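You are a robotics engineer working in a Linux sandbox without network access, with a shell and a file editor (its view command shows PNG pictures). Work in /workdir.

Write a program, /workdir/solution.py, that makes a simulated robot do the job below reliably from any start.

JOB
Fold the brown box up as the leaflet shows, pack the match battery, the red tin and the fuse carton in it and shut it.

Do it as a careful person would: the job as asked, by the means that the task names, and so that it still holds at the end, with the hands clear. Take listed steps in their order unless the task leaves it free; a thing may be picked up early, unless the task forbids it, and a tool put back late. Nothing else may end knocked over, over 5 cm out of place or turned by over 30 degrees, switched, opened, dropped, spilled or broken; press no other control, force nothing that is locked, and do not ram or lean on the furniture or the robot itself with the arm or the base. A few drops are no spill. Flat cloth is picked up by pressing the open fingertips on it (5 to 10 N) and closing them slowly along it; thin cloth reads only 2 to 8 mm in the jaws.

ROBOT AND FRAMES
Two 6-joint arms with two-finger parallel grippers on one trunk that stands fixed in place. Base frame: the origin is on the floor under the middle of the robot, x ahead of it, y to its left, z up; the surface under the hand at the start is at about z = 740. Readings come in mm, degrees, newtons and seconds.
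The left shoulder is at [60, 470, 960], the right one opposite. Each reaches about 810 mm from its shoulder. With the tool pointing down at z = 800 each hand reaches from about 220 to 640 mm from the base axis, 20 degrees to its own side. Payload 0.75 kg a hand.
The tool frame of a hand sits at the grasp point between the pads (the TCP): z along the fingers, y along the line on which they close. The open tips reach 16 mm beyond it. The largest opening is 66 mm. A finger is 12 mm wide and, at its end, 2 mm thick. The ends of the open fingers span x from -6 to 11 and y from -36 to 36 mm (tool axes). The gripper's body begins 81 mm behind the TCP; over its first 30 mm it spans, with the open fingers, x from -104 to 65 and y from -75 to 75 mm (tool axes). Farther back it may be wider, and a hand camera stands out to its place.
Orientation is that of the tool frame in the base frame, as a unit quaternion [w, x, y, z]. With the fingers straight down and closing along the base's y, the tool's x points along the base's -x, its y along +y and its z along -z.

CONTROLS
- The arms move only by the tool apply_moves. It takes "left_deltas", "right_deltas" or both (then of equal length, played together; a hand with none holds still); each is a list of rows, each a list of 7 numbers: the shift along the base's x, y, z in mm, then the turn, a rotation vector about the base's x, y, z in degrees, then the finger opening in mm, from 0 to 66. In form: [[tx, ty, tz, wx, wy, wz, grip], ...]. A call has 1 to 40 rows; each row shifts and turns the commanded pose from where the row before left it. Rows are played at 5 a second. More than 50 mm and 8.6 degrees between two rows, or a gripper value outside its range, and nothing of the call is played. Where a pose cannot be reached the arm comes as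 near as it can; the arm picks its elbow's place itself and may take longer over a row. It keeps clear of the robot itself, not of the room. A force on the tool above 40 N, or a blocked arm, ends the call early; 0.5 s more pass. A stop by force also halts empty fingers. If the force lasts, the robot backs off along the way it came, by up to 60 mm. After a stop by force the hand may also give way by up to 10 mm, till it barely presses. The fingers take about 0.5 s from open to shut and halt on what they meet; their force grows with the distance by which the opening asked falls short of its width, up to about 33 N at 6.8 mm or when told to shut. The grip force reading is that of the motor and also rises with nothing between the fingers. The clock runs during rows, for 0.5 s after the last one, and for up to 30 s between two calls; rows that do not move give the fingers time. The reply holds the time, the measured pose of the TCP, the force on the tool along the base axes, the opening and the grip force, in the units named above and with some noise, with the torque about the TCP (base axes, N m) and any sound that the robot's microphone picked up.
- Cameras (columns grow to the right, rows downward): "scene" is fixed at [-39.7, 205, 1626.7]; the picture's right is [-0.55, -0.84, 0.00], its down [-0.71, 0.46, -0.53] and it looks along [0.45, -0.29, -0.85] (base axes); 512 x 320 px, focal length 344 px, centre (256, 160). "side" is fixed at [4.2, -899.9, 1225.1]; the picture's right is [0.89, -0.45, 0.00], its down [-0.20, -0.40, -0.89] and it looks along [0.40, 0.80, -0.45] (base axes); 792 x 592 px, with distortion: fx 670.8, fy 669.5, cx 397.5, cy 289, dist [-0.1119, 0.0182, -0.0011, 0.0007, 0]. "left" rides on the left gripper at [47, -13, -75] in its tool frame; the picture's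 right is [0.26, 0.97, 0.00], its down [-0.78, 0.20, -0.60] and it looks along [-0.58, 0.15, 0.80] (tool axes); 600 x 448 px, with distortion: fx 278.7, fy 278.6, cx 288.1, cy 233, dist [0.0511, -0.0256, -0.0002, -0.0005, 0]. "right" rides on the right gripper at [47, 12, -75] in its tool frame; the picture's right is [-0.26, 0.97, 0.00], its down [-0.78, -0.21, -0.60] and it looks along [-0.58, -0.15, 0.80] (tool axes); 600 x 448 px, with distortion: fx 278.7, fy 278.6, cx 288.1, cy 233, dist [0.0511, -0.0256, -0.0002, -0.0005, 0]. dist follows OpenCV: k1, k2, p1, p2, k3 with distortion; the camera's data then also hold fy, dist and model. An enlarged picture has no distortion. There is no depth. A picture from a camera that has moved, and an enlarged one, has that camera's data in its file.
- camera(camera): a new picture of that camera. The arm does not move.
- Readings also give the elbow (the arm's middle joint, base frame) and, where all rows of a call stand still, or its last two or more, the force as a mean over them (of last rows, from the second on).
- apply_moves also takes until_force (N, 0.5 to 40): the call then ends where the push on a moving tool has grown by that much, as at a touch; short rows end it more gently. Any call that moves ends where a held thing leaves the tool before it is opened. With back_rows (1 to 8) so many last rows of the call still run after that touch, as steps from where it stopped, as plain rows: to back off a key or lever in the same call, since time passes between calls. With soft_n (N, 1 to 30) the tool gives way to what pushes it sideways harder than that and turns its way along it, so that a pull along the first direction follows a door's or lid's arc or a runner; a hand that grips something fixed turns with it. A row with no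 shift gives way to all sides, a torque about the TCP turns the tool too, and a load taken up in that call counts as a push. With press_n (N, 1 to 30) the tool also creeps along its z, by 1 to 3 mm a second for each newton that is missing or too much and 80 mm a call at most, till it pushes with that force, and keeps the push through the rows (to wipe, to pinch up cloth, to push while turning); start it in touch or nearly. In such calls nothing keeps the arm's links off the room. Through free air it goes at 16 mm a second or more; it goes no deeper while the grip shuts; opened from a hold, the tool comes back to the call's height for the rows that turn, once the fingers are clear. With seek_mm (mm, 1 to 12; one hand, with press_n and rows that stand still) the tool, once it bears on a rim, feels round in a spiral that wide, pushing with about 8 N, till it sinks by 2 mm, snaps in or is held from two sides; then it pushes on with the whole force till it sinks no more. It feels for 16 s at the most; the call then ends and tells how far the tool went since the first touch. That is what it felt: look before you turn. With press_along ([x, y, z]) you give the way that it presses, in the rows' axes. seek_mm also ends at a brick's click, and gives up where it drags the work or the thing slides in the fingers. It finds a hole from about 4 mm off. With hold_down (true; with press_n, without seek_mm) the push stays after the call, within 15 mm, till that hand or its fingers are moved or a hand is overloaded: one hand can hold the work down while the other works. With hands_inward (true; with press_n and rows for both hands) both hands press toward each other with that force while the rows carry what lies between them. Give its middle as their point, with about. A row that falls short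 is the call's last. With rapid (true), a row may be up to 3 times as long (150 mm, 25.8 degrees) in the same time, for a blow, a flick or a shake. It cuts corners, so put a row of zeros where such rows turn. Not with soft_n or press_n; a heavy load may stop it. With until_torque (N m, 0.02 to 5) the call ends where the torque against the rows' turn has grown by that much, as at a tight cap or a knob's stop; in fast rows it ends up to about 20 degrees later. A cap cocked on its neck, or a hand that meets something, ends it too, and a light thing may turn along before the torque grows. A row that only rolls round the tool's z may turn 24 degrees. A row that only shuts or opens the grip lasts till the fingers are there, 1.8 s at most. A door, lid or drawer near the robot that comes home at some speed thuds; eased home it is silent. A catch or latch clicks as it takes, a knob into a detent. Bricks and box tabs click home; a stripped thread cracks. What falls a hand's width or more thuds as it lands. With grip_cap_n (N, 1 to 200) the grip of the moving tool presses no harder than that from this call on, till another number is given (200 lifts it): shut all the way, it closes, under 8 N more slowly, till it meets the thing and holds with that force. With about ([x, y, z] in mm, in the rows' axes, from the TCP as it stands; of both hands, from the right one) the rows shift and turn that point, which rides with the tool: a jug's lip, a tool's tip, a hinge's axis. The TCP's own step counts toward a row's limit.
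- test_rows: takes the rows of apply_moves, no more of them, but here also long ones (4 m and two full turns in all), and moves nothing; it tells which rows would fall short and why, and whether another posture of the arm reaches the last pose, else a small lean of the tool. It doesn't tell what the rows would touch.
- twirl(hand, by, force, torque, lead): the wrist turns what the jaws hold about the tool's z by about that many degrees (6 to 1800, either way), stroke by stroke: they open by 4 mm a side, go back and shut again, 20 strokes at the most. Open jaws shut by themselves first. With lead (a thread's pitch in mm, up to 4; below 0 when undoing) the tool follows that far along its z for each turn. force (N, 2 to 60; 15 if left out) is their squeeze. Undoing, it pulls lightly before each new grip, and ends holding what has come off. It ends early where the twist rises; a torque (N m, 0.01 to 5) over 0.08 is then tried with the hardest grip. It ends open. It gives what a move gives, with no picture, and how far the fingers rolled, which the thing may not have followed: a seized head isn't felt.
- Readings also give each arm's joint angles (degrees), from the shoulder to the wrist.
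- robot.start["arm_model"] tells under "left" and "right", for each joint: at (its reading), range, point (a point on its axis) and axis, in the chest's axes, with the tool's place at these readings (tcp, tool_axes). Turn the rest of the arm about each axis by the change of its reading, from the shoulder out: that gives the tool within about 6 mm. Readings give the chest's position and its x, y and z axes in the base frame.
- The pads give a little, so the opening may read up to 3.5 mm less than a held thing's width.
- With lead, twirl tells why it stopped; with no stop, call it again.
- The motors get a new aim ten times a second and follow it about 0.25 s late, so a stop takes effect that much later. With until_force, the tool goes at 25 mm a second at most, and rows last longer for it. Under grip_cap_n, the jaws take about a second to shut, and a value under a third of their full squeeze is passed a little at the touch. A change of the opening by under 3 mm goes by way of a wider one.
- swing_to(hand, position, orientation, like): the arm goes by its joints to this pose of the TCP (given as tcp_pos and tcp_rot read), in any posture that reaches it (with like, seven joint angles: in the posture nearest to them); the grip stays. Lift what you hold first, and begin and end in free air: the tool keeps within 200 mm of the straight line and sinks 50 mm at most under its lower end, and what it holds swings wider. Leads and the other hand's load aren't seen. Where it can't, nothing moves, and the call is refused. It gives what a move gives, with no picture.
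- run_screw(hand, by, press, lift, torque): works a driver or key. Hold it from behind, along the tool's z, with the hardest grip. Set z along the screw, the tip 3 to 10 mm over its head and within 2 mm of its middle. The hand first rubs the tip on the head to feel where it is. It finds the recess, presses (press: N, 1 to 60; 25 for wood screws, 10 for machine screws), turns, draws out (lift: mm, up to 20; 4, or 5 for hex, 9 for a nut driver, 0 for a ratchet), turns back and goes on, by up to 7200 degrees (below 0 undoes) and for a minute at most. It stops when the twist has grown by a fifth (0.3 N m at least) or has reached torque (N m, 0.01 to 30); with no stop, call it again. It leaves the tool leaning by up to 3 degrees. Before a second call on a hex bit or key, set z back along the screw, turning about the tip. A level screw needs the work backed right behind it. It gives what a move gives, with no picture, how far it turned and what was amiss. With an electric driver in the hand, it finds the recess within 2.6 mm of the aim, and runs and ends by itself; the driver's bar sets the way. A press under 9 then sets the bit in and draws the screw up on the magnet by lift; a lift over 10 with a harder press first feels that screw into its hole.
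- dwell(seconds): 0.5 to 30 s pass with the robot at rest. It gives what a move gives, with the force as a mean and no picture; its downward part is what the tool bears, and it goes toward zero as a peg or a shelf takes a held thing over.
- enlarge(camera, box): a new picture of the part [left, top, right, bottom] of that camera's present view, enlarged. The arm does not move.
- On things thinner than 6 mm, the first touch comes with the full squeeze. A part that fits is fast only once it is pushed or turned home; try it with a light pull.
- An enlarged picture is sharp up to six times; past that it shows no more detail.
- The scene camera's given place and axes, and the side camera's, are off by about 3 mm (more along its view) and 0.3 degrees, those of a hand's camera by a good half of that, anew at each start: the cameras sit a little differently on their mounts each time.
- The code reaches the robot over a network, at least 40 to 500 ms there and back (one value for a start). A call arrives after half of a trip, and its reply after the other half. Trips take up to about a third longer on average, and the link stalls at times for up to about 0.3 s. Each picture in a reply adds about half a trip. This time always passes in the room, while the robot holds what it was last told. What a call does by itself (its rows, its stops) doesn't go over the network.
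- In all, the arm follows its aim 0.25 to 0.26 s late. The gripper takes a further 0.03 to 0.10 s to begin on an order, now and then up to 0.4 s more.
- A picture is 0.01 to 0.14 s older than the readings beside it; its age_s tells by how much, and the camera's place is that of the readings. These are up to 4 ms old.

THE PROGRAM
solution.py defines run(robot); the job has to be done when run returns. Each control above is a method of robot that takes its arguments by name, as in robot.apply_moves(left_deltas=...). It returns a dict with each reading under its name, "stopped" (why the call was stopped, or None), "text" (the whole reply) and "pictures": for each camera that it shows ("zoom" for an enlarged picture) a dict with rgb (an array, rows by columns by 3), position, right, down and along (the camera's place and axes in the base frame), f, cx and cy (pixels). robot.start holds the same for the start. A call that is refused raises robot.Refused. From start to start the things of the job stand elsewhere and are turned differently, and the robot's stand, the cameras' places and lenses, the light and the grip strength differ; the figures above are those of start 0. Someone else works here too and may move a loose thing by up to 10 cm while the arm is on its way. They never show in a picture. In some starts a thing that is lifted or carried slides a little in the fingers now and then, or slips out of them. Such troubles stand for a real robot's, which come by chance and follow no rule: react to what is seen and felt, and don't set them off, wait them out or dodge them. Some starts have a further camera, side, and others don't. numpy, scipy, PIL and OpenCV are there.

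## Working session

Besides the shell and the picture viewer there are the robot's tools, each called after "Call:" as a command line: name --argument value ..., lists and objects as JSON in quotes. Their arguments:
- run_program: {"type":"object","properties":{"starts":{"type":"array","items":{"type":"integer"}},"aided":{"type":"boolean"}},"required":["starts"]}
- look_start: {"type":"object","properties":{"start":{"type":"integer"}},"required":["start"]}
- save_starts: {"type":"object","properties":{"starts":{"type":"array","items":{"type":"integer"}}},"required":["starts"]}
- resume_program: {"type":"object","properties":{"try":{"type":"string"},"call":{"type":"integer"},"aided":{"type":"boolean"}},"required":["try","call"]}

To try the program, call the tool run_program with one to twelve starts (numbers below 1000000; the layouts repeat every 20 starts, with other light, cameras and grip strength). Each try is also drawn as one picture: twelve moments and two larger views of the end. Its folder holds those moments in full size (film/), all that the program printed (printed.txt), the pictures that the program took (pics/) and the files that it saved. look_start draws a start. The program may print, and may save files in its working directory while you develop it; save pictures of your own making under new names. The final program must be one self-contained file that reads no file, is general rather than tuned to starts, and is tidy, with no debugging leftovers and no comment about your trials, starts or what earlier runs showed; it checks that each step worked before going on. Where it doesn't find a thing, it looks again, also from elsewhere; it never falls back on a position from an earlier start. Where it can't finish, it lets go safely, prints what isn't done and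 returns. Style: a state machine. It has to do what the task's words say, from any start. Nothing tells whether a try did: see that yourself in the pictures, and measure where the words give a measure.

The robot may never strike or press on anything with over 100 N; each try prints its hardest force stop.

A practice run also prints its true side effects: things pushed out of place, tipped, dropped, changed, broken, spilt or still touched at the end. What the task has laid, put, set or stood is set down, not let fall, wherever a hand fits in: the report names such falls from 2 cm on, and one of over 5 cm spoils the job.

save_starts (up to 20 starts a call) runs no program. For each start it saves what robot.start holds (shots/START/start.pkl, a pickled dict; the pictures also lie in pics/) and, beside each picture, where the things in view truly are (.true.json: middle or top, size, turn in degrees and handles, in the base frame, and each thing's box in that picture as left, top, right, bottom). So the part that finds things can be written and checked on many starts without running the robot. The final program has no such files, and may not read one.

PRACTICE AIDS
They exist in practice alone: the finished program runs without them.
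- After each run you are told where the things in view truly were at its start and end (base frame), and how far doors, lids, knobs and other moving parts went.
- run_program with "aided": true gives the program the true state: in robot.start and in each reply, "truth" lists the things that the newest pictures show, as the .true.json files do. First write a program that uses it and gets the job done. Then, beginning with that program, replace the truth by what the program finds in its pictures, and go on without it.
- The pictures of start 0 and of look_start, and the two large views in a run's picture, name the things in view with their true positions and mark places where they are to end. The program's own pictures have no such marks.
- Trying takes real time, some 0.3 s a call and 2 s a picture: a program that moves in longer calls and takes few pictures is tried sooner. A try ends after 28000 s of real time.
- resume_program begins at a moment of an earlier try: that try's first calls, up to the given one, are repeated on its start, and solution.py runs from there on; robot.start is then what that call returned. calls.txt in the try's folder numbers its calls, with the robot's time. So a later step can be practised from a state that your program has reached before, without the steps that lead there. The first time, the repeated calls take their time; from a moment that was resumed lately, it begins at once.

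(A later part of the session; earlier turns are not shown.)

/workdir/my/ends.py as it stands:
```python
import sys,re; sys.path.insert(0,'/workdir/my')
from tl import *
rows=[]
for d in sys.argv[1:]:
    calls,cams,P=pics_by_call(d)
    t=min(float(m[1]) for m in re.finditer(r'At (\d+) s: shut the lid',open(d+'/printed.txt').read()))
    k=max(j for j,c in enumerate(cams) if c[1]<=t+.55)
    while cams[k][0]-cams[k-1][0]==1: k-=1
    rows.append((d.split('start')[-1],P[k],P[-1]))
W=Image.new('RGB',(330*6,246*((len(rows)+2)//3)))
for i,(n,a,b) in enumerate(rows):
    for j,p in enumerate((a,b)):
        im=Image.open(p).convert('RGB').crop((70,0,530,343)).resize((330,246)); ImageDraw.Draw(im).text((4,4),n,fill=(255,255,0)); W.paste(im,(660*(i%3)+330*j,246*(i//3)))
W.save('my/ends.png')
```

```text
At 239 s: raise the far side wall
At 293 s: raise the near side wall
At 394 s: turn the four ears in
At 528 s: crease the inner wall
At 609 s: roll the front wall over and lock it
At 746 s: raise the far wing
At 836 s: raise the near wing
At 940 s: raise the flap
At 1017 s: pack the battery, the tin and the carton
At 1048 s: pack the battery, the tin and the carton
At 1101 s: pack the battery, the tin and the carton
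At 1122 s: pack the battery, the tin and the carton
At 1141 s: shut the lid
The box is folded, packed and shut.

start 125: the program ran to its end; ended at 1162 s after 634 calls; force stops 3, the hardest at 43 N; side effects: none; picture: runs/112_start125/film.png
truly, at the start (base frame, mm): brown box middle [286.0, -191.0, 741.0], turned -164.0 degrees; match battery middle [261.0, 189.0, 749.0], turned 19.0 degrees; brown box inside top [287.0, -193.0, 743.0], turned -164.0 degrees; red tin middle [385.0, 86.0, 751.0], turned -81.0 degrees; fuse carton middle [470.0, 131.0, 750.0], turned 71.0 degrees; brown box left front ear middle [377.0, -48.0, 741.0], turned to -0.0 degrees (shut 90.0, open 0.0); brown box inner wall middle [239.0, -28.0, 741.0], turned to -0.0 degrees (shut 90.0, open 0.0); brown box wall top middle [247.0, -56.0, 741.0], turned to -0.0 degrees (shut 90.0, open 0.0); brown box front wall middle [255.0, -83.0, 741.0], turned to -0.0 degrees (shut 90.0, open 0.0); brown box left side middle [409.0, -156.0, 741.0], turned to 0.0 degrees (shut 90.0, open 0.0); brown box back wall middle [318.0, -299.0, 741.0], turned to -0.0 degrees (shut 90.0, open 0.0); brown box left back ear middle [440.0, -263.0, 741.0], turned to 0.0 degrees (shut 90.0, open 0.0); brown box right side middle [164.0, -227.0, 741.0], turned to 0.0 degrees (shut 90.0, open 0.0); brown box right back ear middle [196.0, -334.0, 741.0], turned to 0.0 degrees (shut 90.0, open 0.0); brown box lid middle [348.0, -402.0, 741.0], turned to 0.0 degrees (shut 90.0, open 0.0); brown box left lid wing middle [461.0, -372.0, 741.0], turned to 0.0 degrees (shut 90.0, open 0.0)
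truly, at the end (base frame, mm): brown box middle [356.0, 40.0, 741.0], turned -174.0 degrees; match battery middle [361.0, 3.0, 752.0], turned 97.0 degrees; red tin middle [312.0, 59.0, 754.0], turned -83.0 degrees; fuse carton middle [391.0, 66.0, 753.0], turned 6.0 degrees; brown box wall top middle [347.0, 123.0, 792.0], turned to 92.3 degrees (shut 90.0, open 0.0); brown box front wall middle [346.0, 126.0, 767.0], turned to 89.5 degrees (shut 90.0, open 0.0); brown box inner wall middle [347.0, 119.0, 767.0], turned to 86.9 degrees (shut 90.0, open 0.0); brown box lid flap middle [348.0, 114.0, 765.0], turned to 85.2 degrees (shut 90.0, open 0.0); brown box left front ear middle [419.0, 130.0, 767.0], turned to 89.6 degrees (shut 90.0, open 0.0); brown box lid middle [356.0, 33.0, 789.0], turned to 94.5 degrees (shut 90.0, open 0.0); brown box right side middle [254.0, 29.0, 767.0], turned to 89.7 degrees (shut 90.0, open 0.0); brown box right lid wing middle [261.0, 25.0, 769.0], turned to 94.1 degrees (shut 90.0, open 0.0); brown box left side middle [457.0, 50.0, 767.0], turned to 89.7 degrees (shut 90.0, open 0.0); brown box left lid wing middle [451.0, 45.0, 769.0], turned to 95.1 degrees (shut 90.0, open 0.0); brown box right back ear middle [292.0, -51.0, 767.0], turned to 89.5 degrees (shut 90.0, open 0.0); brown box back wall middle [365.0, -48.0, 767.0], turned to 87.7 degrees (shut 90.0, open 0.0)
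truly, parts that move: brown box left front ear turns from 90 (shut) to 0 (open) degrees: -0 at the start, -20.5 to 157.4 on the way, 89.6 at the end; brown box inner wall turns from 90 (shut) to 0 (open) degrees: -0 at the start, -0 to 123 on the way, 86.9 at the end; brown box wall top turns from 90 (shut) to 0 (open) degrees: -0 at the start, -0.9 to 95.2 on the way, 92.3 at the end; brown box front wall turns from 90 (shut) to 0 (open) degrees: -0 at the start, -5.7 to 90.5 on the way, 89.5 at the end; brown box left side turns from 90 (shut) to 0 (open) degrees: 0 at the start, 0 to 146.2 on the way, 89.7 at the end; brown box back wall turns from 90 (shut) to 0 (open) degrees: -0 at the start, -1.5 to 90.5 on the way, 87.7 at the end; brown box left back ear turns from 90 (shut) to 0 (open) degrees: 0 at the start, -20.6 to 161 on the way, 89.5 at the end; brown box right side turns from 90 (shut) to 0 (open) degrees: 0 at the start, 0 to 152 on the way, 89.7 at the end
At 0 s: find the blank
At 58 s: make room for folding
At 117 s: make room for folding
At 138 s: make room for folding
At 161 s: make room for folding
At 161 s: raise the far side wall
At 255 s: raise the near side wall
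At 357 s: turn the four ears in
At 496 s: crease the inner wall
At 572 s: roll the front wall over and lock it
At 708 s: raise the far wing
At 786 s: raise the near wing
At 890 s: raise the flap
At 969 s: pack the battery, the tin and the carton
At 999 s: pack the battery, the tin and the carton
At 1021 s: pack the battery, the tin and the carton
At 1043 s: pack the battery, the tin and the carton
At 1062 s: shut the lid
The box is folded, packed and shut.

start 126: the program ran to its end; ended at 1093 s after 713 calls; force stops 3, the hardest at 41 N; side effects: none; picture: runs/112_start126/film.png
truly, at the start (base frame, mm): brown box middle [337.0, -123.0, 741.0], turned 159.0 degrees; match battery middle [333.0, 186.0, 749.0], turned 7.0 degrees; brown box inside top [337.0, -125.0, 743.0], turned 159.0 degrees; red tin middle [429.0, 151.0, 751.0], turned -1.0 degrees; fuse carton middle [506.0, 171.0, 750.0], turned -179.0 degrees; brown box left side middle [456.0, -168.0, 741.0], turned to 0.0 degrees (shut 90.0, open 0.0); brown box back wall middle [297.0, -228.0, 741.0], turned to -0.0 degrees (shut 90.0, open 0.0); brown box left back ear middle [416.0, -273.0, 741.0], turned to 0.0 degrees (shut 90.0, open 0.0); brown box front wall middle [377.0, -18.0, 741.0], turned to -0.0 degrees (shut 90.0, open 0.0); brown box left front ear middle [496.0, -63.0, 741.0], turned to -0.0 degrees (shut 90.0, open 0.0); brown box inner wall middle [397.0, 35.0, 741.0], turned to -0.0 degrees (shut 90.0, open 0.0); brown box right front ear middle [258.0, 27.0, 741.0], turned to -0.0 degrees (shut 90.0, open 0.0); brown box wall top middle [387.0, 9.0, 741.0], turned to -0.0 degrees (shut 90.0, open 0.0); brown box right side middle [218.0, -78.0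, 741.0], turned to 0.0 degrees (shut 90.0, open 0.0); brown box right back ear middle [179.0, -183.0, 741.0], turned to 0.0 degrees (shut 90.0, open 0.0); brown box lid middle [259.0, -328.0, 741.0], turned to -0.0 degrees (shut 90.0, open 0.0)
truly, at the end (base frame, mm): brown box middle [362.0, 42.0, 741.0], turned -170.0 degrees; match battery middle [372.0, 4.0, 752.0], turned 99.0 degrees; brown box inside top [362.0, 40.0, 743.0], turned -170.0 degrees; red tin middle [317.0, 56.0, 754.0], turned 0.0 degrees; brown box wall top middle [348.0, 124.0, 792.0], turned to 90.9 degrees (shut 90.0, open 0.0); brown box front wall middle [347.0, 127.0, 767.0], turned to 89.4 degrees (shut 90.0, open 0.0); brown box lid flap middle [349.0, 116.0, 777.0], turned to 88.7 degrees (shut 90.0, open 0.0); brown box inner wall middle [348.0, 120.0, 767.0], turned to 88.3 degrees (shut 90.0, open 0.0); brown box right front ear middle [276.0, 112.0, 767.0], turned to 89.6 degrees (shut 90.0, open 0.0); brown box left front ear middle [419.0, 136.0, 767.0], turned to 89.6 degrees (shut 90.0, open 0.0); brown box lid middle [363.0, 35.0, 795.0], turned to 90.6 degrees (shut 90.0, open 0.0); brown box right lid wing middle [268.0, 22.0, 776.0], turned to 91.5 degrees (shut 90.0, open 0.0); brown box right side middle [262.0, 24.0, 767.0], turned to 89.3 degrees (shut 90.0, open 0.0); brown box left lid wing middle [458.0, 55.0, 776.0], turned to 90.7 degrees (shut 90.0, open 0.0); brown box left side middle [462.0, 59.0, 767.0], turned to 89.3 degrees (shut 90.0, open 0.0); brown box back wall middle [377.0, -45.0, 767.0], turned to 87.4 degrees (shut 90.0, open 0.0)
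truly, parts that move: brown box left side turns from 90 (shut) to 0 (open) degrees: 0 at the start, 0 to 144.3 on the way, 89.3 at the end; brown box back wall turns from 90 (shut) to 0 (open) degrees: -0 at the start, -1.7 to 90.5 on the way, 87.4 at the end; brown box left back ear turns from 90 (shut) to 0 (open) degrees: 0 at the start, -16.6 to 158.2 on the way, 89.4 at the end; brown box front wall turns from 90 (shut) to 0 (open) degrees: -0 at the start, -4.8 to 90.5 on the way, 89.4 at the end; brown box left front ear turns from 90 (shut) to 0 (open) degrees: -0 at the start, -16.4 to 158.8 on the way, 89.6 at the end; brown box inner wall turns from 90 (shut) to 0 (open) degrees: -0 at the start, -0.1 to 120.6 on the way, 88.3 at the end; brown box right front ear turns from 90 (shut) to 0 (open) degrees: -0 at the start, -22.9 to 162.5 on the way, 89.6 at the end; brown box wall top turns from 90 (shut) to 0 (open) degrees: -0 at the start, -0.9 to 95.4 on the way, 90.9 at the end
At 0 s: find the blank
At 53 s: make room for folding
At 102 s: make room for folding
At 118 s: make room for folding
At 137 s: make room for folding
At 137 s: raise the far side wall
At 206 s: raise the far side wall
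At 266 s: raise the near side wall
At 362 s: raise the near side wall
At 404 s: turn the four ears in
At 519 s: crease the inner wall
At 588 s: roll the front wall over and lock it
At 703 s: raise the far wing
At 776 s: raise the near wing
At 865 s: raise the flap
At 928 s: pack the battery, the tin and the carton
At 953 s: pack the battery, the tin and the carton
At 971 s: pack the battery, the tin and the carton
At 990 s: pack the battery, the tin and the carton
At 1005 s: shut the lid
The box is folded, packed and shut.

start 127: the program ran to its end; ended at 1333 s after 705 calls; force stops 4, the hardest at 45 N; side effects: none; picture: runs/112_start127/film.png
truly, at the start (base frame, mm): brown box middle [311.0, -202.0, 741.0], turned -174.0 degrees; match battery middle [366.0, 228.0, 749.0], turned 105.0 degrees; brown box inside top [311.0, -204.0, 743.0], turned -174.0 degrees; red tin middle [369.0, 91.0, 751.0], turned 26.0 degrees; fuse carton middle [461.0, 89.0, 750.0], turned -163.0 degrees; brown box inner wall middle [294.0, -34.0, 741.0], turned to -0.0 degrees (shut 90.0, open 0.0); brown box front wall middle [300.0, -91.0, 741.0], turned to -0.0 degrees (shut 90.0, open 0.0); brown box wall top middle [297.0, -62.0, 741.0], turned to -0.0 degrees (shut 90.0, open 0.0); brown box left side middle [437.0, -190.0, 741.0], turned to 0.0 degrees (shut 90.0, open 0.0); brown box right side middle [184.0, -215.0, 741.0], turned to 0.0 degrees (shut 90.0, open 0.0); brown box back wall middle [322.0, -314.0, 741.0], turned to -0.0 degrees (shut 90.0, open 0.0); brown box left front ear middle [426.0, -78.0, 741.0], turned to -0.0 degrees (shut 90.0, open 0.0); brown box right front ear middle [173.0, -103.0, 741.0], turned to -0.0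 degrees (shut 90.0, open 0.0); brown box left back ear middle [448.0, -301.0, 741.0], turned to 0.0 degrees (shut 90.0, open 0.0); brown box right back ear middle [196.0, -326.0, 741.0], turned to 0.0 degrees (shut 90.0, open 0.0); brown box lid middle [333.0, -420.0, 741.0], turned to 0.0 degrees (shut 90.0, open 0.0)
truly, at the end (base frame, mm): brown box middle [361.0, 59.0, 741.0], turned -174.0 degrees; match battery middle [366.0, 22.0, 752.0], turned 96.0 degrees; brown box inside top [361.0, 57.0, 743.0], turned -174.0 degrees; red tin middle [315.0, 78.0, 754.0], turned 27.0 degrees; fuse carton middle [398.0, 86.0, 753.0], turned -174.0 degrees; brown box wall top middle [352.0, 142.0, 792.0], turned to 92.0 degrees (shut 90.0, open 0.0); brown box front wall middle [351.0, 145.0, 767.0], turned to 89.4 degrees (shut 90.0, open 0.0); brown box right front ear middle [280.0, 134.0, 767.0], turned to 89.6 degrees (shut 90.0, open 0.0); brown box inner wall middle [352.0, 138.0, 767.0], turned to 87.2 degrees (shut 90.0, open 0.0); brown box lid flap middle [352.0, 134.0, 765.0], turned to 85.3 degrees (shut 90.0, open 0.0); brown box left front ear middle [423.0, 150.0, 767.0], turned to 89.6 degrees (shut 90.0, open 0.0); brown box lid middle [362.0, 52.0, 789.0], turned to 94.5 degrees (shut 90.0, open 0.0); brown box right side middle [260.0, 48.0, 767.0], turned to 89.7 degrees (shut 90.0, open 0.0); brown box right lid wing middle [267.0, 44.0, 770.0], turned to 95.0 degrees (shut 90.0, open 0.0); brown box left side middle [462.0, 71.0, 767.0], turned to 89.7 degrees (shut 90.0, open 0.0); brown box left lid wing middle [456.0, 65.0, 770.0], turned to 95.1 degrees (shut 90.0, open 0.0)
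truly, parts that move: brown box inner wall turns from 90 (shut) to 0 (open) degrees: -0 at the start, -0 to 132.3 on the way, 87.2 at the end; brown box front wall turns from 90 (shut) to 0 (open) degrees: -0 at the start, -5.4 to 90.5 on the way, 89.4 at the end; brown box wall top turns from 90 (shut) to 0 (open) degrees: -0 at the start, -0.9 to 95.3 on the way, 92 at the end; brown box left side turns from 90 (shut) to 0 (open) degrees: 0 at the start, 0 to 147.8 on the way, 89.7 at the end; brown box right side turns from 90 (shut) to 0 (open) degrees: 0 at the start, 0 to 154.5 on the way, 89.7 at the end; brown box back wall turns from 90 (shut) to 0 (open) degrees: -0 at the start, -1.8 to 90.5 on the way, 87.7 at the end; brown box left front ear turns from 90 (shut) to 0 (open) degrees: -0 at the start, -25.7 to 158.7 on the way, 89.6 at the end; brown box right front ear turns from 90 (shut) to 0 (open) degrees: -0 at the start, -47.4 to 158.6 on the way, 89.6 at the end
At 0 s: find the blank
At 63 s: make room for folding
At 119 s: make room for folding
At 143 s: make room for folding
At 164 s: make room for folding
At 164 s: raise the far side wall
At 252 s: raise the far side wall
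At 322 s: raise the near side wall
At 433 s: raise the near side wall
At 485 s: turn the four ears in
At 624 s: crease the inner wall
At 703 s: roll the front wall over and lock it
At 852 s: raise the far wing
At 938 s: raise the near wing
At 1049 s: raise the flap
At 1116 s: pack the battery, the tin and the carton
At 1162 s: pack the battery, the tin and the carton
At 1186 s: pack the battery, the tin and the carton
At 1208 s: pack the battery, the tin and the carton
At 1227 s: shut the lid
The box is folded, packed and shut.

start 128: the program ran to its end; ended at 1284 s after 663 calls; force stops 1, the hardest at 41 N; side effects: none; picture: runs/112_start128/film.png
truly, at the start (base frame, mm): brown box middle [348.0, -199.0, 741.0], turned 160.0 degrees; match battery middle [484.0, 245.0, 749.0], turned 120.0 degrees; brown box inside top [348.0, -201.0, 743.0], turned 160.0 degrees; red tin middle [374.0, 103.0, 751.0], turned 156.0 degrees; fuse carton middle [557.0, 69.0, 750.0], turned -101.0 degrees; brown box right side middle [228.0, -157.0, 741.0], turned to 0.0 degrees (shut 90.0, open 0.0); brown box front wall middle [386.0, -94.0, 741.0], turned to -0.0 degrees (shut 90.0, open 0.0); brown box right front ear middle [266.0, -51.0, 741.0], turned to -0.0 degrees (shut 90.0, open 0.0); brown box wall top middle [395.0, -66.0, 741.0], turned to -0.0 degrees (shut 90.0, open 0.0); brown box inner wall middle [405.0, -40.0, 741.0], turned to -0.0 degrees (shut 90.0, open 0.0); brown box back wall middle [311.0, -305.0, 741.0], turned to -0.0 degrees (shut 90.0, open 0.0); brown box right back ear middle [191.0, -262.0, 741.0], turned to 0.0 degrees (shut 90.0, open 0.0); brown box left side middle [468.0, -242.0, 741.0], turned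 to 0.0 degrees (shut 90.0, open 0.0); brown box left front ear middle [506.0, -136.0, 741.0], turned to -0.0 degrees (shut 90.0, open 0.0); brown box left back ear middle [431.0, -347.0, 741.0], turned to 0.0 degrees (shut 90.0, open 0.0); brown box lid middle [275.0, -406.0, 741.0], turned to 0.0 degrees (shut 90.0, open 0.0)
truly, at the end (base frame, mm): brown box middle [351.0, 50.0, 741.0], turned -170.0 degrees; match battery middle [357.0, 11.0, 752.0], turned 99.0 degrees; brown box inside top [352.0, 48.0, 743.0], turned -170.0 degrees; red tin middle [308.0, 62.0, 754.0], turned 157.0 degrees; fuse carton middle [385.0, 76.0, 753.0], turned -170.0 degrees; brown box wall top middle [337.0, 132.0, 792.0], turned to 91.9 degrees (shut 90.0, open 0.0); brown box front wall middle [337.0, 136.0, 767.0], turned to 89.4 degrees (shut 90.0, open 0.0); brown box inner wall middle [338.0, 129.0, 767.0], turned to 87.3 degrees (shut 90.0, open 0.0); brown box lid flap middle [339.0, 124.0, 769.0], turned to 86.4 degrees (shut 90.0, open 0.0); brown box right front ear middle [266.0, 120.0, 767.0], turned to 89.6 degrees (shut 90.0, open 0.0); brown box left front ear middle [408.0, 145.0, 767.0], turned to 89.6 degrees (shut 90.0, open 0.0); brown box lid middle [353.0, 43.0, 791.0], turned to 93.3 degrees (shut 90.0, open 0.0); brown box right lid wing middle [258.0, 30.0, 771.0], turned to 93.1 degrees (shut 90.0, open 0.0); brown box right side middle [251.0, 33.0, 767.0], turned to 89.4 degrees (shut 90.0, open 0.0); brown box left lid wing middle [446.0, 62.0, 771.0], turned to 93.8 degrees (shut 90.0, open 0.0); brown box left side middle [452.0, 67.0, 767.0], turned to 89.8 degrees (shut 90.0, open 0.0)
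truly, parts that move: brown box right side turns from 90 (shut) to 0 (open) degrees: 0 at the start, 0 to 149.5 on the way, 89.4 at the end; brown box front wall turns from 90 (shut) to 0 (open) degrees: -0 at the start, -5 to 90.5 on the way, 89.4 at the end; brown box right front ear turns from 90 (shut) to 0 (open) degrees: -0 at the start, -29.8 to 160.1 on the way, 89.6 at the end; brown box wall top turns from 90 (shut) to 0 (open) degrees: -0 at the start, -0.8 to 95.1 on the way, 91.9 at the end; brown box inner wall turns from 90 (shut) to 0 (open) degrees: -0 at the start, -0.1 to 125.8 on the way, 87.3 at the end; brown box back wall turns from 90 (shut) to 0 (open) degrees: -0 at the start, -1.6 to 90.5 on the way, 87.6 at the end; brown box right back ear turns from 90 (shut) to 0 (open) degrees: 0 at the start, -30 to 161.1 on the way, 89.4 at the end; brown box left side turns from 90 (shut) to 0 (open) degrees: 0 at the start, 0 to 151.5 on the way, 89.8 at the end
At 0 s: find the blank
At 69 s: make room for folding
At 131 s: make room for folding
At 153 s: make room for folding
At 171 s: make room for folding
At 195 s: make room for folding
At 195 s: raise the far side wall
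At 296 s: raise the near side wall
At 353 s: raise the near side wall
At 443 s: turn the four ears in
At 586 s: crease the inner wall
At 661 s: roll the front wall over and lock it
At 809 s: raise the far wing
At 893 s: raise the near wing
At 1005 s: raise the flap
At 1072 s: pack the battery, the tin and the carton
At 1107 s: pack the battery, the tin and the carton
At 1130 s: pack the battery, the tin and the carton
At 1154 s: pack the battery, the tin and the carton
At 1174 s: shut the lid
The box is folded, packed and shut.

start 133: the program ran to its end; ended at 1209 s after 755 calls; force stops 4, the hardest at 45 N; side effects: none; picture: runs/112_start133/film.png
truly, at the start (base frame, mm): brown box middle [311.0, -270.0, 741.0], turned -180.0 degrees; match battery middle [381.0, 145.0, 749.0], turned 28.0 degrees; brown box inside top [311.0, -272.0, 743.0], turned -180.0 degrees; red tin middle [346.0, 19.0, 751.0], turned -180.0 degrees; fuse carton middle [515.0, -48.0, 750.0], turned 100.0 degrees; brown box inner wall middle [310.0, -101.0, 741.0], turned to -0.0 degrees (shut 90.0, open 0.0); brown box back wall middle [311.0, -383.0, 741.0], turned to -0.0 degrees (shut 90.0, open 0.0); brown box wall top middle [310.0, -129.0, 741.0], turned to -0.0 degrees (shut 90.0, open 0.0); brown box left side middle [438.0, -270.0, 741.0], turned to 0.0 degrees (shut 90.0, open 0.0); brown box left back ear middle [438.0, -382.0, 741.0], turned to 0.0 degrees (shut 90.0, open 0.0); brown box front wall middle [311.0, -158.0, 741.0], turned to -0.0 degrees (shut 90.0, open 0.0); brown box right side middle [184.0, -271.0, 741.0], turned to 0.0 degrees (shut 90.0, open 0.0); brown box right back ear middle [184.0, -383.0, 741.0], turned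 to 0.0 degrees (shut 90.0, open 0.0); brown box left front ear middle [438.0, -157.0, 741.0], turned to -0.0 degrees (shut 90.0, open 0.0); brown box lid middle [312.0, -490.0, 741.0], turned to 0.0 degrees (shut 90.0, open 0.0); brown box left lid wing middle [428.0, -493.0, 741.0], turned to 0.0 degrees (shut 90.0, open 0.0)
truly, at the end (base frame, mm): brown box middle [351.0, 62.0, 741.0], turned -173.0 degrees; match battery middle [355.0, 25.0, 752.0], turned 96.0 degrees; red tin middle [307.0, 82.0, 754.0], turned 180.0 degrees; fuse carton middle [388.0, 91.0, 753.0], turned -173.0 degrees; brown box wall top middle [341.0, 145.0, 793.0], turned to 86.7 degrees (shut 90.0, open 0.0); brown box front wall middle [341.0, 148.0, 767.0], turned to 89.4 degrees (shut 90.0, open 0.0); brown box lid flap middle [342.0, 136.0, 774.0], turned to 88.0 degrees (shut 90.0, open 0.0); brown box right front ear middle [269.0, 136.0, 767.0], turned to 89.6 degrees (shut 90.0, open 0.0); brown box inner wall middle [342.0, 141.0, 768.0], turned to 92.4 degrees (shut 90.0, open 0.0); brown box left front ear middle [413.0, 153.0, 767.0], turned to 89.6 degrees (shut 90.0, open 0.0); brown box lid middle [352.0, 54.0, 794.0], turned to 91.5 degrees (shut 90.0, open 0.0); brown box right lid wing middle [256.0, 47.0, 774.0], turned to 94.4 degrees (shut 90.0, open 0.0); brown box right side middle [250.0, 50.0, 767.0], turned to 89.3 degrees (shut 90.0, open 0.0); brown box left lid wing middle [447.0, 69.0, 774.0], turned to 93.1 degrees (shut 90.0, open 0.0); brown box left side middle [452.0, 73.0, 767.0], turned to 89.6 degrees (shut 90.0, open 0.0); brown box right back ear middle [288.0, -30.0, 767.0], turned to 89.4 degrees (shut 90.0, open 0.0)
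truly, parts that move: brown box inner wall turns from 90 (shut) to 0 (open) degrees: -0 at the start, -0.1 to 126 on the way, 92.4 at the end; brown box back wall turns from 90 (shut) to 0 (open) degrees: -0 at the start, -1.6 to 90.5 on the way, 87.5 at the end; brown box wall top turns from 90 (shut) to 0 (open) degrees: -0 at the start, -1.1 to 88 on the way, 86.7 at the end; brown box left side turns from 90 (shut) to 0 (open) degrees: 0 at the start, 0 to 147.7 on the way, 89.6 at the end; brown box left back ear turns from 90 (shut) to 0 (open) degrees: 0 at the start, -25.9 to 159.8 on the way, 89.4 at the end; brown box front wall turns from 90 (shut) to 0 (open) degrees: -0 at the start, -6.8 to 90.5 on the way, 89.4 at the end; brown box right side turns from 90 (shut) to 0 (open) degrees: 0 at the start, 0 to 149.8 on the way, 89.3 at the end; brown box right back ear turns from 90 (shut) to 0 (open) degrees: 0 at the start, -31.1 to 159.9 on the way, 89.4 at the end
At 0 s: find the blank
At 50 s: make room for folding
At 100 s: make room for folding
At 121 s: make room for folding
At 141 s: make room for folding
At 161 s: make room for folding
At 161 s: raise the far side wall
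At 244 s: raise the far side wall
At 306 s: raise the near side wall
At 402 s: raise the near side wall
At 463 s: turn the four ears in
At 583 s: crease the inner wall
At 656 s: roll the front wall over and lock it
At 780 s: raise the far wing
At 869 s: raise the near wing
At 960 s: raise the flap
At 1023 s: pack the battery, the tin and the carton
At 1062 s: pack the battery, the tin and the carton
At 1081 s: pack the battery, the tin and the carton
At 1100 s: pack the battery, the tin and the carton
At 1116 s: shut the lid
The box is folded, packed and shut.

start 134: the program ran to its end; ended at 1054 s after 662 calls; force stops 3, the hardest at 44 N; side effects: none; picture: runs/112_start134/film.png
truly, at the start (base frame, mm): brown box middle [288.0, -121.0, 741.0], turned 166.0 degrees; match battery middle [254.0, 297.0, 749.0], turned -5.0 degrees; brown box inside top [288.0, -123.0, 743.0], turned 166.0 degrees; red tin middle [275.0, 155.0, 751.0], turned 15.0 degrees; fuse carton middle [390.0, 178.0, 750.0], turned 43.0 degrees; brown box front wall middle [316.0, -12.0, 741.0], turned to -0.0 degrees (shut 90.0, open 0.0); brown box wall top middle [323.0, 16.0, 741.0], turned to -0.0 degrees (shut 90.0, open 0.0); brown box right side middle [165.0, -89.0, 741.0], turned to 0.0 degrees (shut 90.0, open 0.0); brown box inner wall middle [330.0, 43.0, 741.0], turned to -0.0 degrees (shut 90.0, open 0.0); brown box right front ear middle [193.0, 19.0, 741.0], turned to -0.0 degrees (shut 90.0, open 0.0); brown box left side middle [411.0, -152.0, 741.0], turned to 0.0 degrees (shut 90.0, open 0.0); brown box left front ear middle [439.0, -43.0, 741.0], turned to -0.0 degrees (shut 90.0, open 0.0); brown box back wall middle [260.0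, -230.0, 741.0], turned to -0.0 degrees (shut 90.0, open 0.0); brown box left back ear middle [384.0, -261.0, 741.0], turned to 0.0 degrees (shut 90.0, open 0.0); brown box lid middle [234.0, -333.0, 741.0], turned to 0.0 degrees (shut 90.0, open 0.0); leaflet middle [632.0, -68.0, 873.0], turned -94.0 degrees
truly, at the end (base frame, mm): brown box middle [351.0, 62.0, 741.0], turned -173.0 degrees; match battery middle [355.0, 23.0, 752.0], turned -83.0 degrees; brown box inside top [352.0, 60.0, 743.0], turned -173.0 degrees; red tin middle [308.0, 81.0, 754.0], turned 14.0 degrees; fuse carton middle [390.0, 88.0, 753.0], turned 7.0 degrees; brown box wall top middle [341.0, 145.0, 793.0], turned to 90.2 degrees (shut 90.0, open 0.0); brown box front wall middle [340.0, 148.0, 767.0], turned to 89.4 degrees (shut 90.0, open 0.0); brown box inner wall middle [341.0, 141.0, 767.0], turned to 89.0 degrees (shut 90.0, open 0.0); brown box right front ear middle [269.0, 136.0, 767.0], turned to 89.6 degrees (shut 90.0, open 0.0); brown box lid flap middle [342.0, 137.0, 765.0], turned to 85.9 degrees (shut 90.0, open 0.0); brown box left front ear middle [413.0, 154.0, 767.0], turned to 89.6 degrees (shut 90.0, open 0.0); brown box lid middle [352.0, 56.0, 789.0], turned to 94.0 degrees (shut 90.0, open 0.0); brown box right side middle [250.0, 49.0, 767.0], turned to 89.6 degrees (shut 90.0, open 0.0); brown box right lid wing middle [256.0, 46.0, 769.0], turned to 91.7 degrees (shut 90.0, open 0.0); brown box left side middle [452.0, 75.0, 767.0], turned to 89.6 degrees (shut 90.0, open 0.0); brown box left lid wing middle [447.0, 70.0, 769.0], turned to 92.3 degrees (shut 90.0, open 0.0)
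truly, parts that move: brown box front wall turns from 90 (shut) to 0 (open) degrees: -0 at the start, -5.2 to 90.5 on the way, 89.4 at the end; brown box wall top turns from 90 (shut) to 0 (open) degrees: -0 at the start, -0.8 to 95.2 on the way, 90.2 at the end; brown box right side turns from 90 (shut) to 0 (open) degrees: 0 at the start, 0 to 147.5 on the way, 89.6 at the end; brown box inner wall turns from 90 (shut) to 0 (open) degrees: -0 at the start, -0 to 128.6 on the way, 89 at the end; brown box right front ear turns from 90 (shut) to 0 (open) degrees: -0 at the start, -25.9 to 159.5 on the way, 89.6 at the end; brown box left side turns from 90 (shut) to 0 (open) degrees: 0 at the start, 0 to 145.5 on the way, 89.6 at the end; brown box left front ear turns from 90 (shut) to 0 (open) degrees: -0 at the start, -18.7 to 157.1 on the way, 89.6 at the end; brown box back wall turns from 90 (shut) to 0 (open) degrees: -0 at the start, -1.5 to 90.5 on the way, 88.3 at the end
At 0 s: find the blank
At 52 s: make room for folding
At 103 s: make room for folding
At 120 s: make room for folding
At 120 s: raise the far side wall
At 196 s: raise the near side wall
At 282 s: turn the four ears in
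At 400 s: crease the inner wall
At 471 s: roll the front wall over and lock it
At 608 s: raise the far wing
At 684 s: raise the near wing
At 732 s: raise the near wing
At 804 s: raise the flap
At 869 s: pack the battery, the tin and the carton
At 909 s: pack the battery, the tin and the carton
At 931 s: pack the battery, the tin and the carton
At 949 s: pack the battery, the tin and the carton
At 965 s: shut the lid
The box is folded, packed and shut.

start 136: the program ran to its end; ended at 1072 s after 712 calls; force stops 2, the hardest at 44 N; side effects: none; picture: runs/112_start136/film.png
truly, at the start (base frame, mm): brown box middle [486.0, -243.0, 741.0], turned -180.0 degrees; match battery middle [323.0, 105.0, 749.0], turned 88.0 degrees; brown box inside top [486.0, -245.0, 743.0], turned -180.0 degrees; red tin middle [508.0, 18.0, 751.0], turned 37.0 degrees; fuse carton middle [536.0, 133.0, 750.0], turned 169.0 degrees; brown box right side middle [359.0, -244.0, 741.0], turned to 0.0 degrees (shut 90.0, open 0.0); brown box right front ear middle [359.0, -131.0, 741.0], turned to -0.0 degrees (shut 90.0, open 0.0); brown box right back ear middle [360.0, -355.0, 741.0], turned to 0.0 degrees (shut 90.0, open 0.0); brown box front wall middle [486.0, -131.0, 741.0], turned to -0.0 degrees (shut 90.0, open 0.0); brown box wall top middle [486.0, -102.0, 741.0], turned to -0.0 degrees (shut 90.0, open 0.0); brown box inner wall middle [486.0, -74.0, 741.0], turned to -0.0 degrees (shut 90.0, open 0.0); brown box back wall middle [487.0, -356.0, 741.0], turned to -0.0 degrees (shut 90.0, open 0.0); brown box left side middle [614.0, -243.0, 741.0], turned to 0.0 degrees (shut 90.0, open 0.0); brown box right lid wing middle [370.0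, -466.0, 741.0], turned to 0.0 degrees (shut 90.0, open 0.0); brown box left front ear middle [613.0, -131.0, 741.0], turned to -0.0 degrees (shut 90.0, open 0.0); brown box lid middle [487.0, -463.0, 741.0], turned to 0.0 degrees (shut 90.0, open 0.0)
truly, at the end (base frame, mm): brown box middle [371.0, 59.0, 741.0], turned -168.0 degrees; match battery middle [381.0, 23.0, 752.0], turned 102.0 degrees; brown box inside top [371.0, 58.0, 743.0], turned -168.0 degrees; red tin middle [324.0, 74.0, 754.0], turned 34.0 degrees; fuse carton middle [406.0, 90.0, 753.0], turned -168.0 degrees; brown box wall top middle [353.0, 141.0, 792.0], turned to 92.1 degrees (shut 90.0, open 0.0); brown box front wall middle [352.0, 144.0, 767.0], turned to 89.5 degrees (shut 90.0, open 0.0); brown box inner wall middle [354.0, 137.0, 767.0], turned to 87.1 degrees (shut 90.0, open 0.0); brown box lid flap middle [355.0, 133.0, 765.0], turned to 85.3 degrees (shut 90.0, open 0.0); brown box left front ear middle [423.0, 156.0, 767.0], turned to 89.6 degrees (shut 90.0, open 0.0); brown box lid middle [372.0, 53.0, 789.0], turned to 94.4 degrees (shut 90.0, open 0.0); brown box right side middle [271.0, 38.0, 767.0], turned to 89.7 degrees (shut 90.0, open 0.0); brown box right lid wing middle [278.0, 35.0, 770.0], turned to 91.8 degrees (shut 90.0, open 0.0); brown box left side middle [470.0, 81.0, 767.0], turned to 91.0 degrees (shut 90.0, open 0.0); brown box left lid wing middle [465.0, 75.0, 770.0], turned to 94.2 degrees (shut 90.0, open 0.0); brown box back wall middle [389.0, -26.0, 767.0], turned to 87.7 degrees (shut 90.0, open 0.0)
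truly, parts that move: brown box right side turns from 90 (shut) to 0 (open) degrees: 0 at the start, 0 to 152.5 on the way, 89.7 at the end; brown box right front ear turns from 90 (shut) to 0 (open) degrees: -0 at the start, -40.5 to 161.3 on the way, 89.6 at the end; brown box right back ear turns from 90 (shut) to 0 (open) degrees: 0 at the start, -40.7 to 160.8 on the way, 89.5 at the end; brown box front wall turns from 90 (shut) to 0 (open) degrees: -0 at the start, -4.3 to 90.6 on the way, 89.5 at the end; brown box wall top turns from 90 (shut) to 0 (open) degrees: -0 at the start, -0.7 to 95.1 on the way, 92.1 at the end; brown box inner wall turns from 90 (shut) to 0 (open) degrees: -0 at the start, -0.1 to 133 on the way, 87.1 at the end; brown box back wall turns from 90 (shut) to 0 (open) degrees: -0 at the start, -1.5 to 90.5 on the way, 87.7 at the end; brown box left side turns from 90 (shut) to 0 (open) degrees: 0 at the start, 0 to 151.7 on the way, 91 at the end
At 0 s: find the blank
At 47 s: make room for folding
At 91 s: make room for folding
At 107 s: make room for folding
At 126 s: make room for folding
At 144 s: make room for folding
At 144 s: raise the far side wall
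At 216 s: raise the far side wall
At 276 s: raise the near side wall
At 361 s: turn the four ears in
At 479 s: crease the inner wall
At 538 s: roll the front wall over and lock it
At 647 s: raise the far wing
At 720 s: raise the near wing
At 809 s: raise the near wing
At 852 s: raise the flap
At 907 s: pack the battery, the tin and the carton
At 932 s: pack the battery, the tin and the carton
At 950 s: pack the battery, the tin and the carton
At 969 s: pack the battery, the tin and the carton
At 984 s: shut the lid
The box is folded, packed and shut.
```

```bash
cd /workdir; cmp solution.py my/final_v5.py && cmp solution.py runs/112_start136/solution.py && echo "solution.py is the version just tried"; python3 my/ends.py runs/112_start*; python3 -m pyflakes solution.py; grep -n "#D\|say(\|note(\|open(\|pickle\|truth\|/workdir" solution.py; grep -c Setback runs/112_start*/printed.txt; grep -n "#" solution.py | grep -i "start\|run\|trial\|try\|tried" 
```

```text
solution.py is the version just tried
runs/112_start120/printed.txt:0
runs/112_start121/printed.txt:0
runs/112_start122/printed.txt:0
runs/112_start123/printed.txt:0
runs/112_start124/printed.txt:0
runs/112_start125/printed.txt:0
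runs/112_start126/printed.txt:0
runs/112_start127/printed.txt:0
runs/112_start128/printed.txt:0
runs/112_start133/printed.txt:0
runs/112_start134/printed.txt:0
runs/112_start136/printed.txt:0
25:# ---------------------------------------------------------------- geometry
326:        self.run = np.zeros(6)            # each joint's last travel in one direction
python3.13: No module named pyflakes
```

View /workdir/my/ends.png

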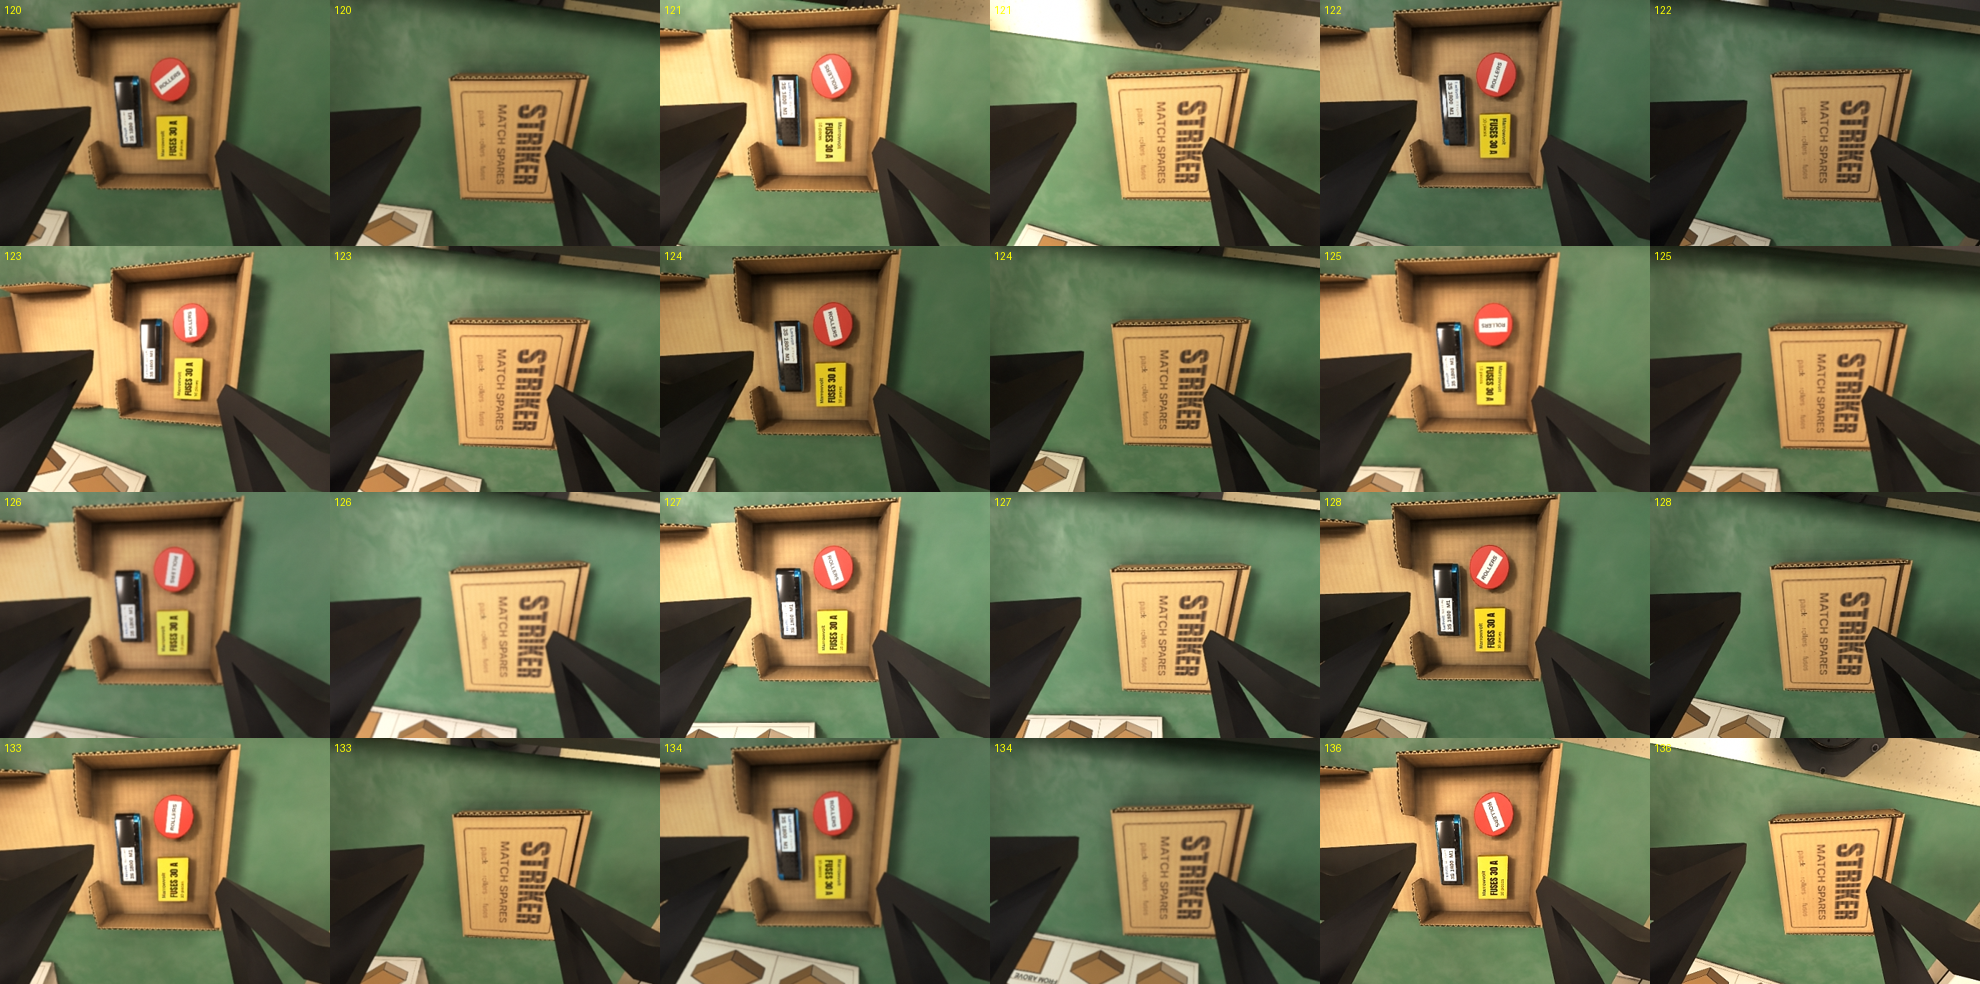

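View /workdir/runs/112_start126/film.png

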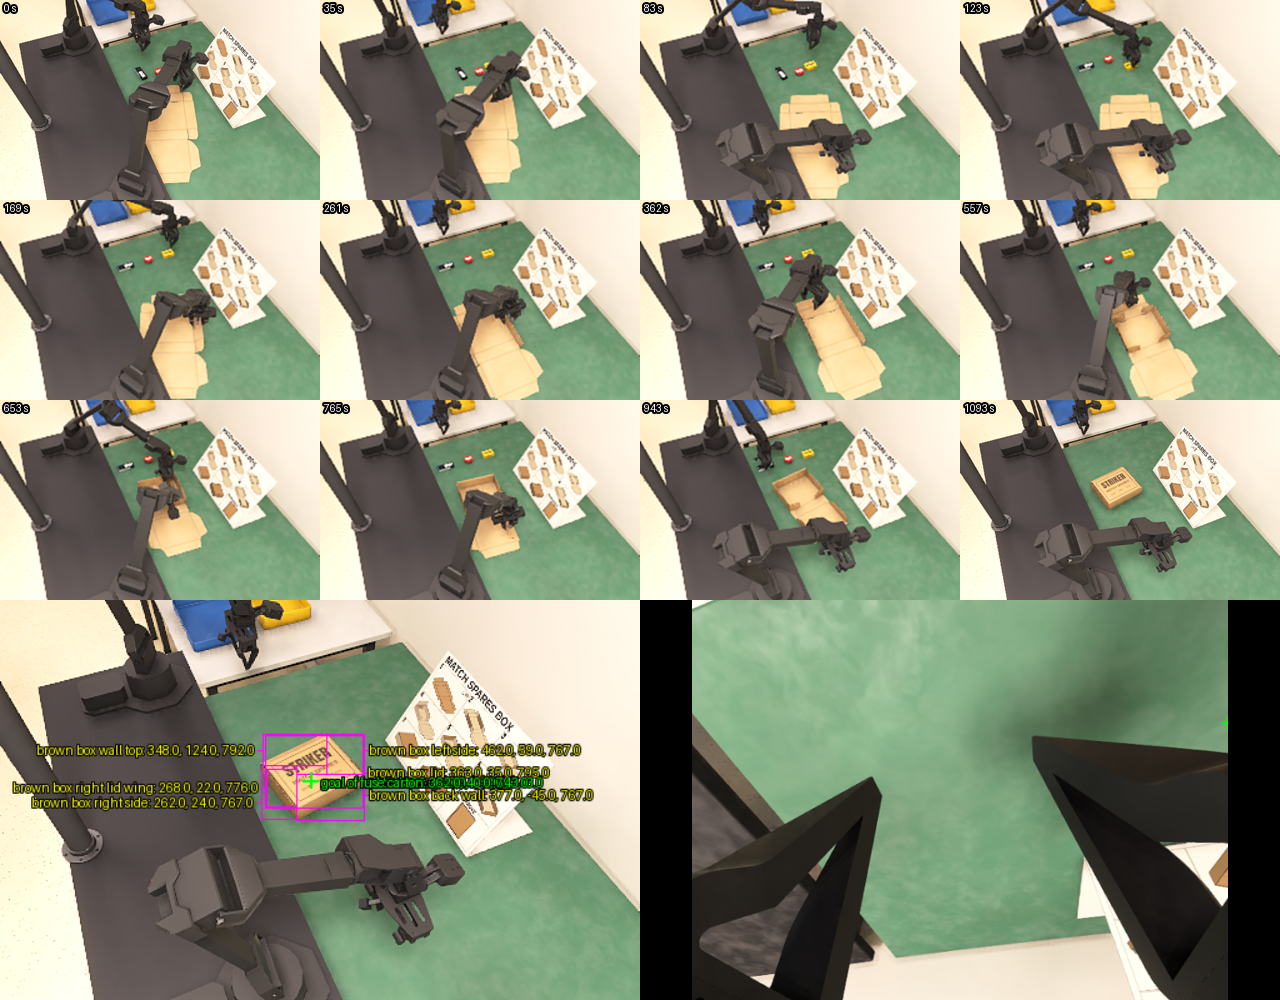

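```bash
cd /workdir && cmp solution.py my/final_v5.py && echo identical && python3 -m py_compile solution.py && echo compiles && wc -l solution.py && ls runs | tail -14
```

```text
identical
compiles
1979 solution.py
110_start119
110_start98
112_start120
112_start121
112_start122
112_start123
112_start124
112_start125
112_start126
112_start127
112_start128
112_start133
112_start134
112_start136
```

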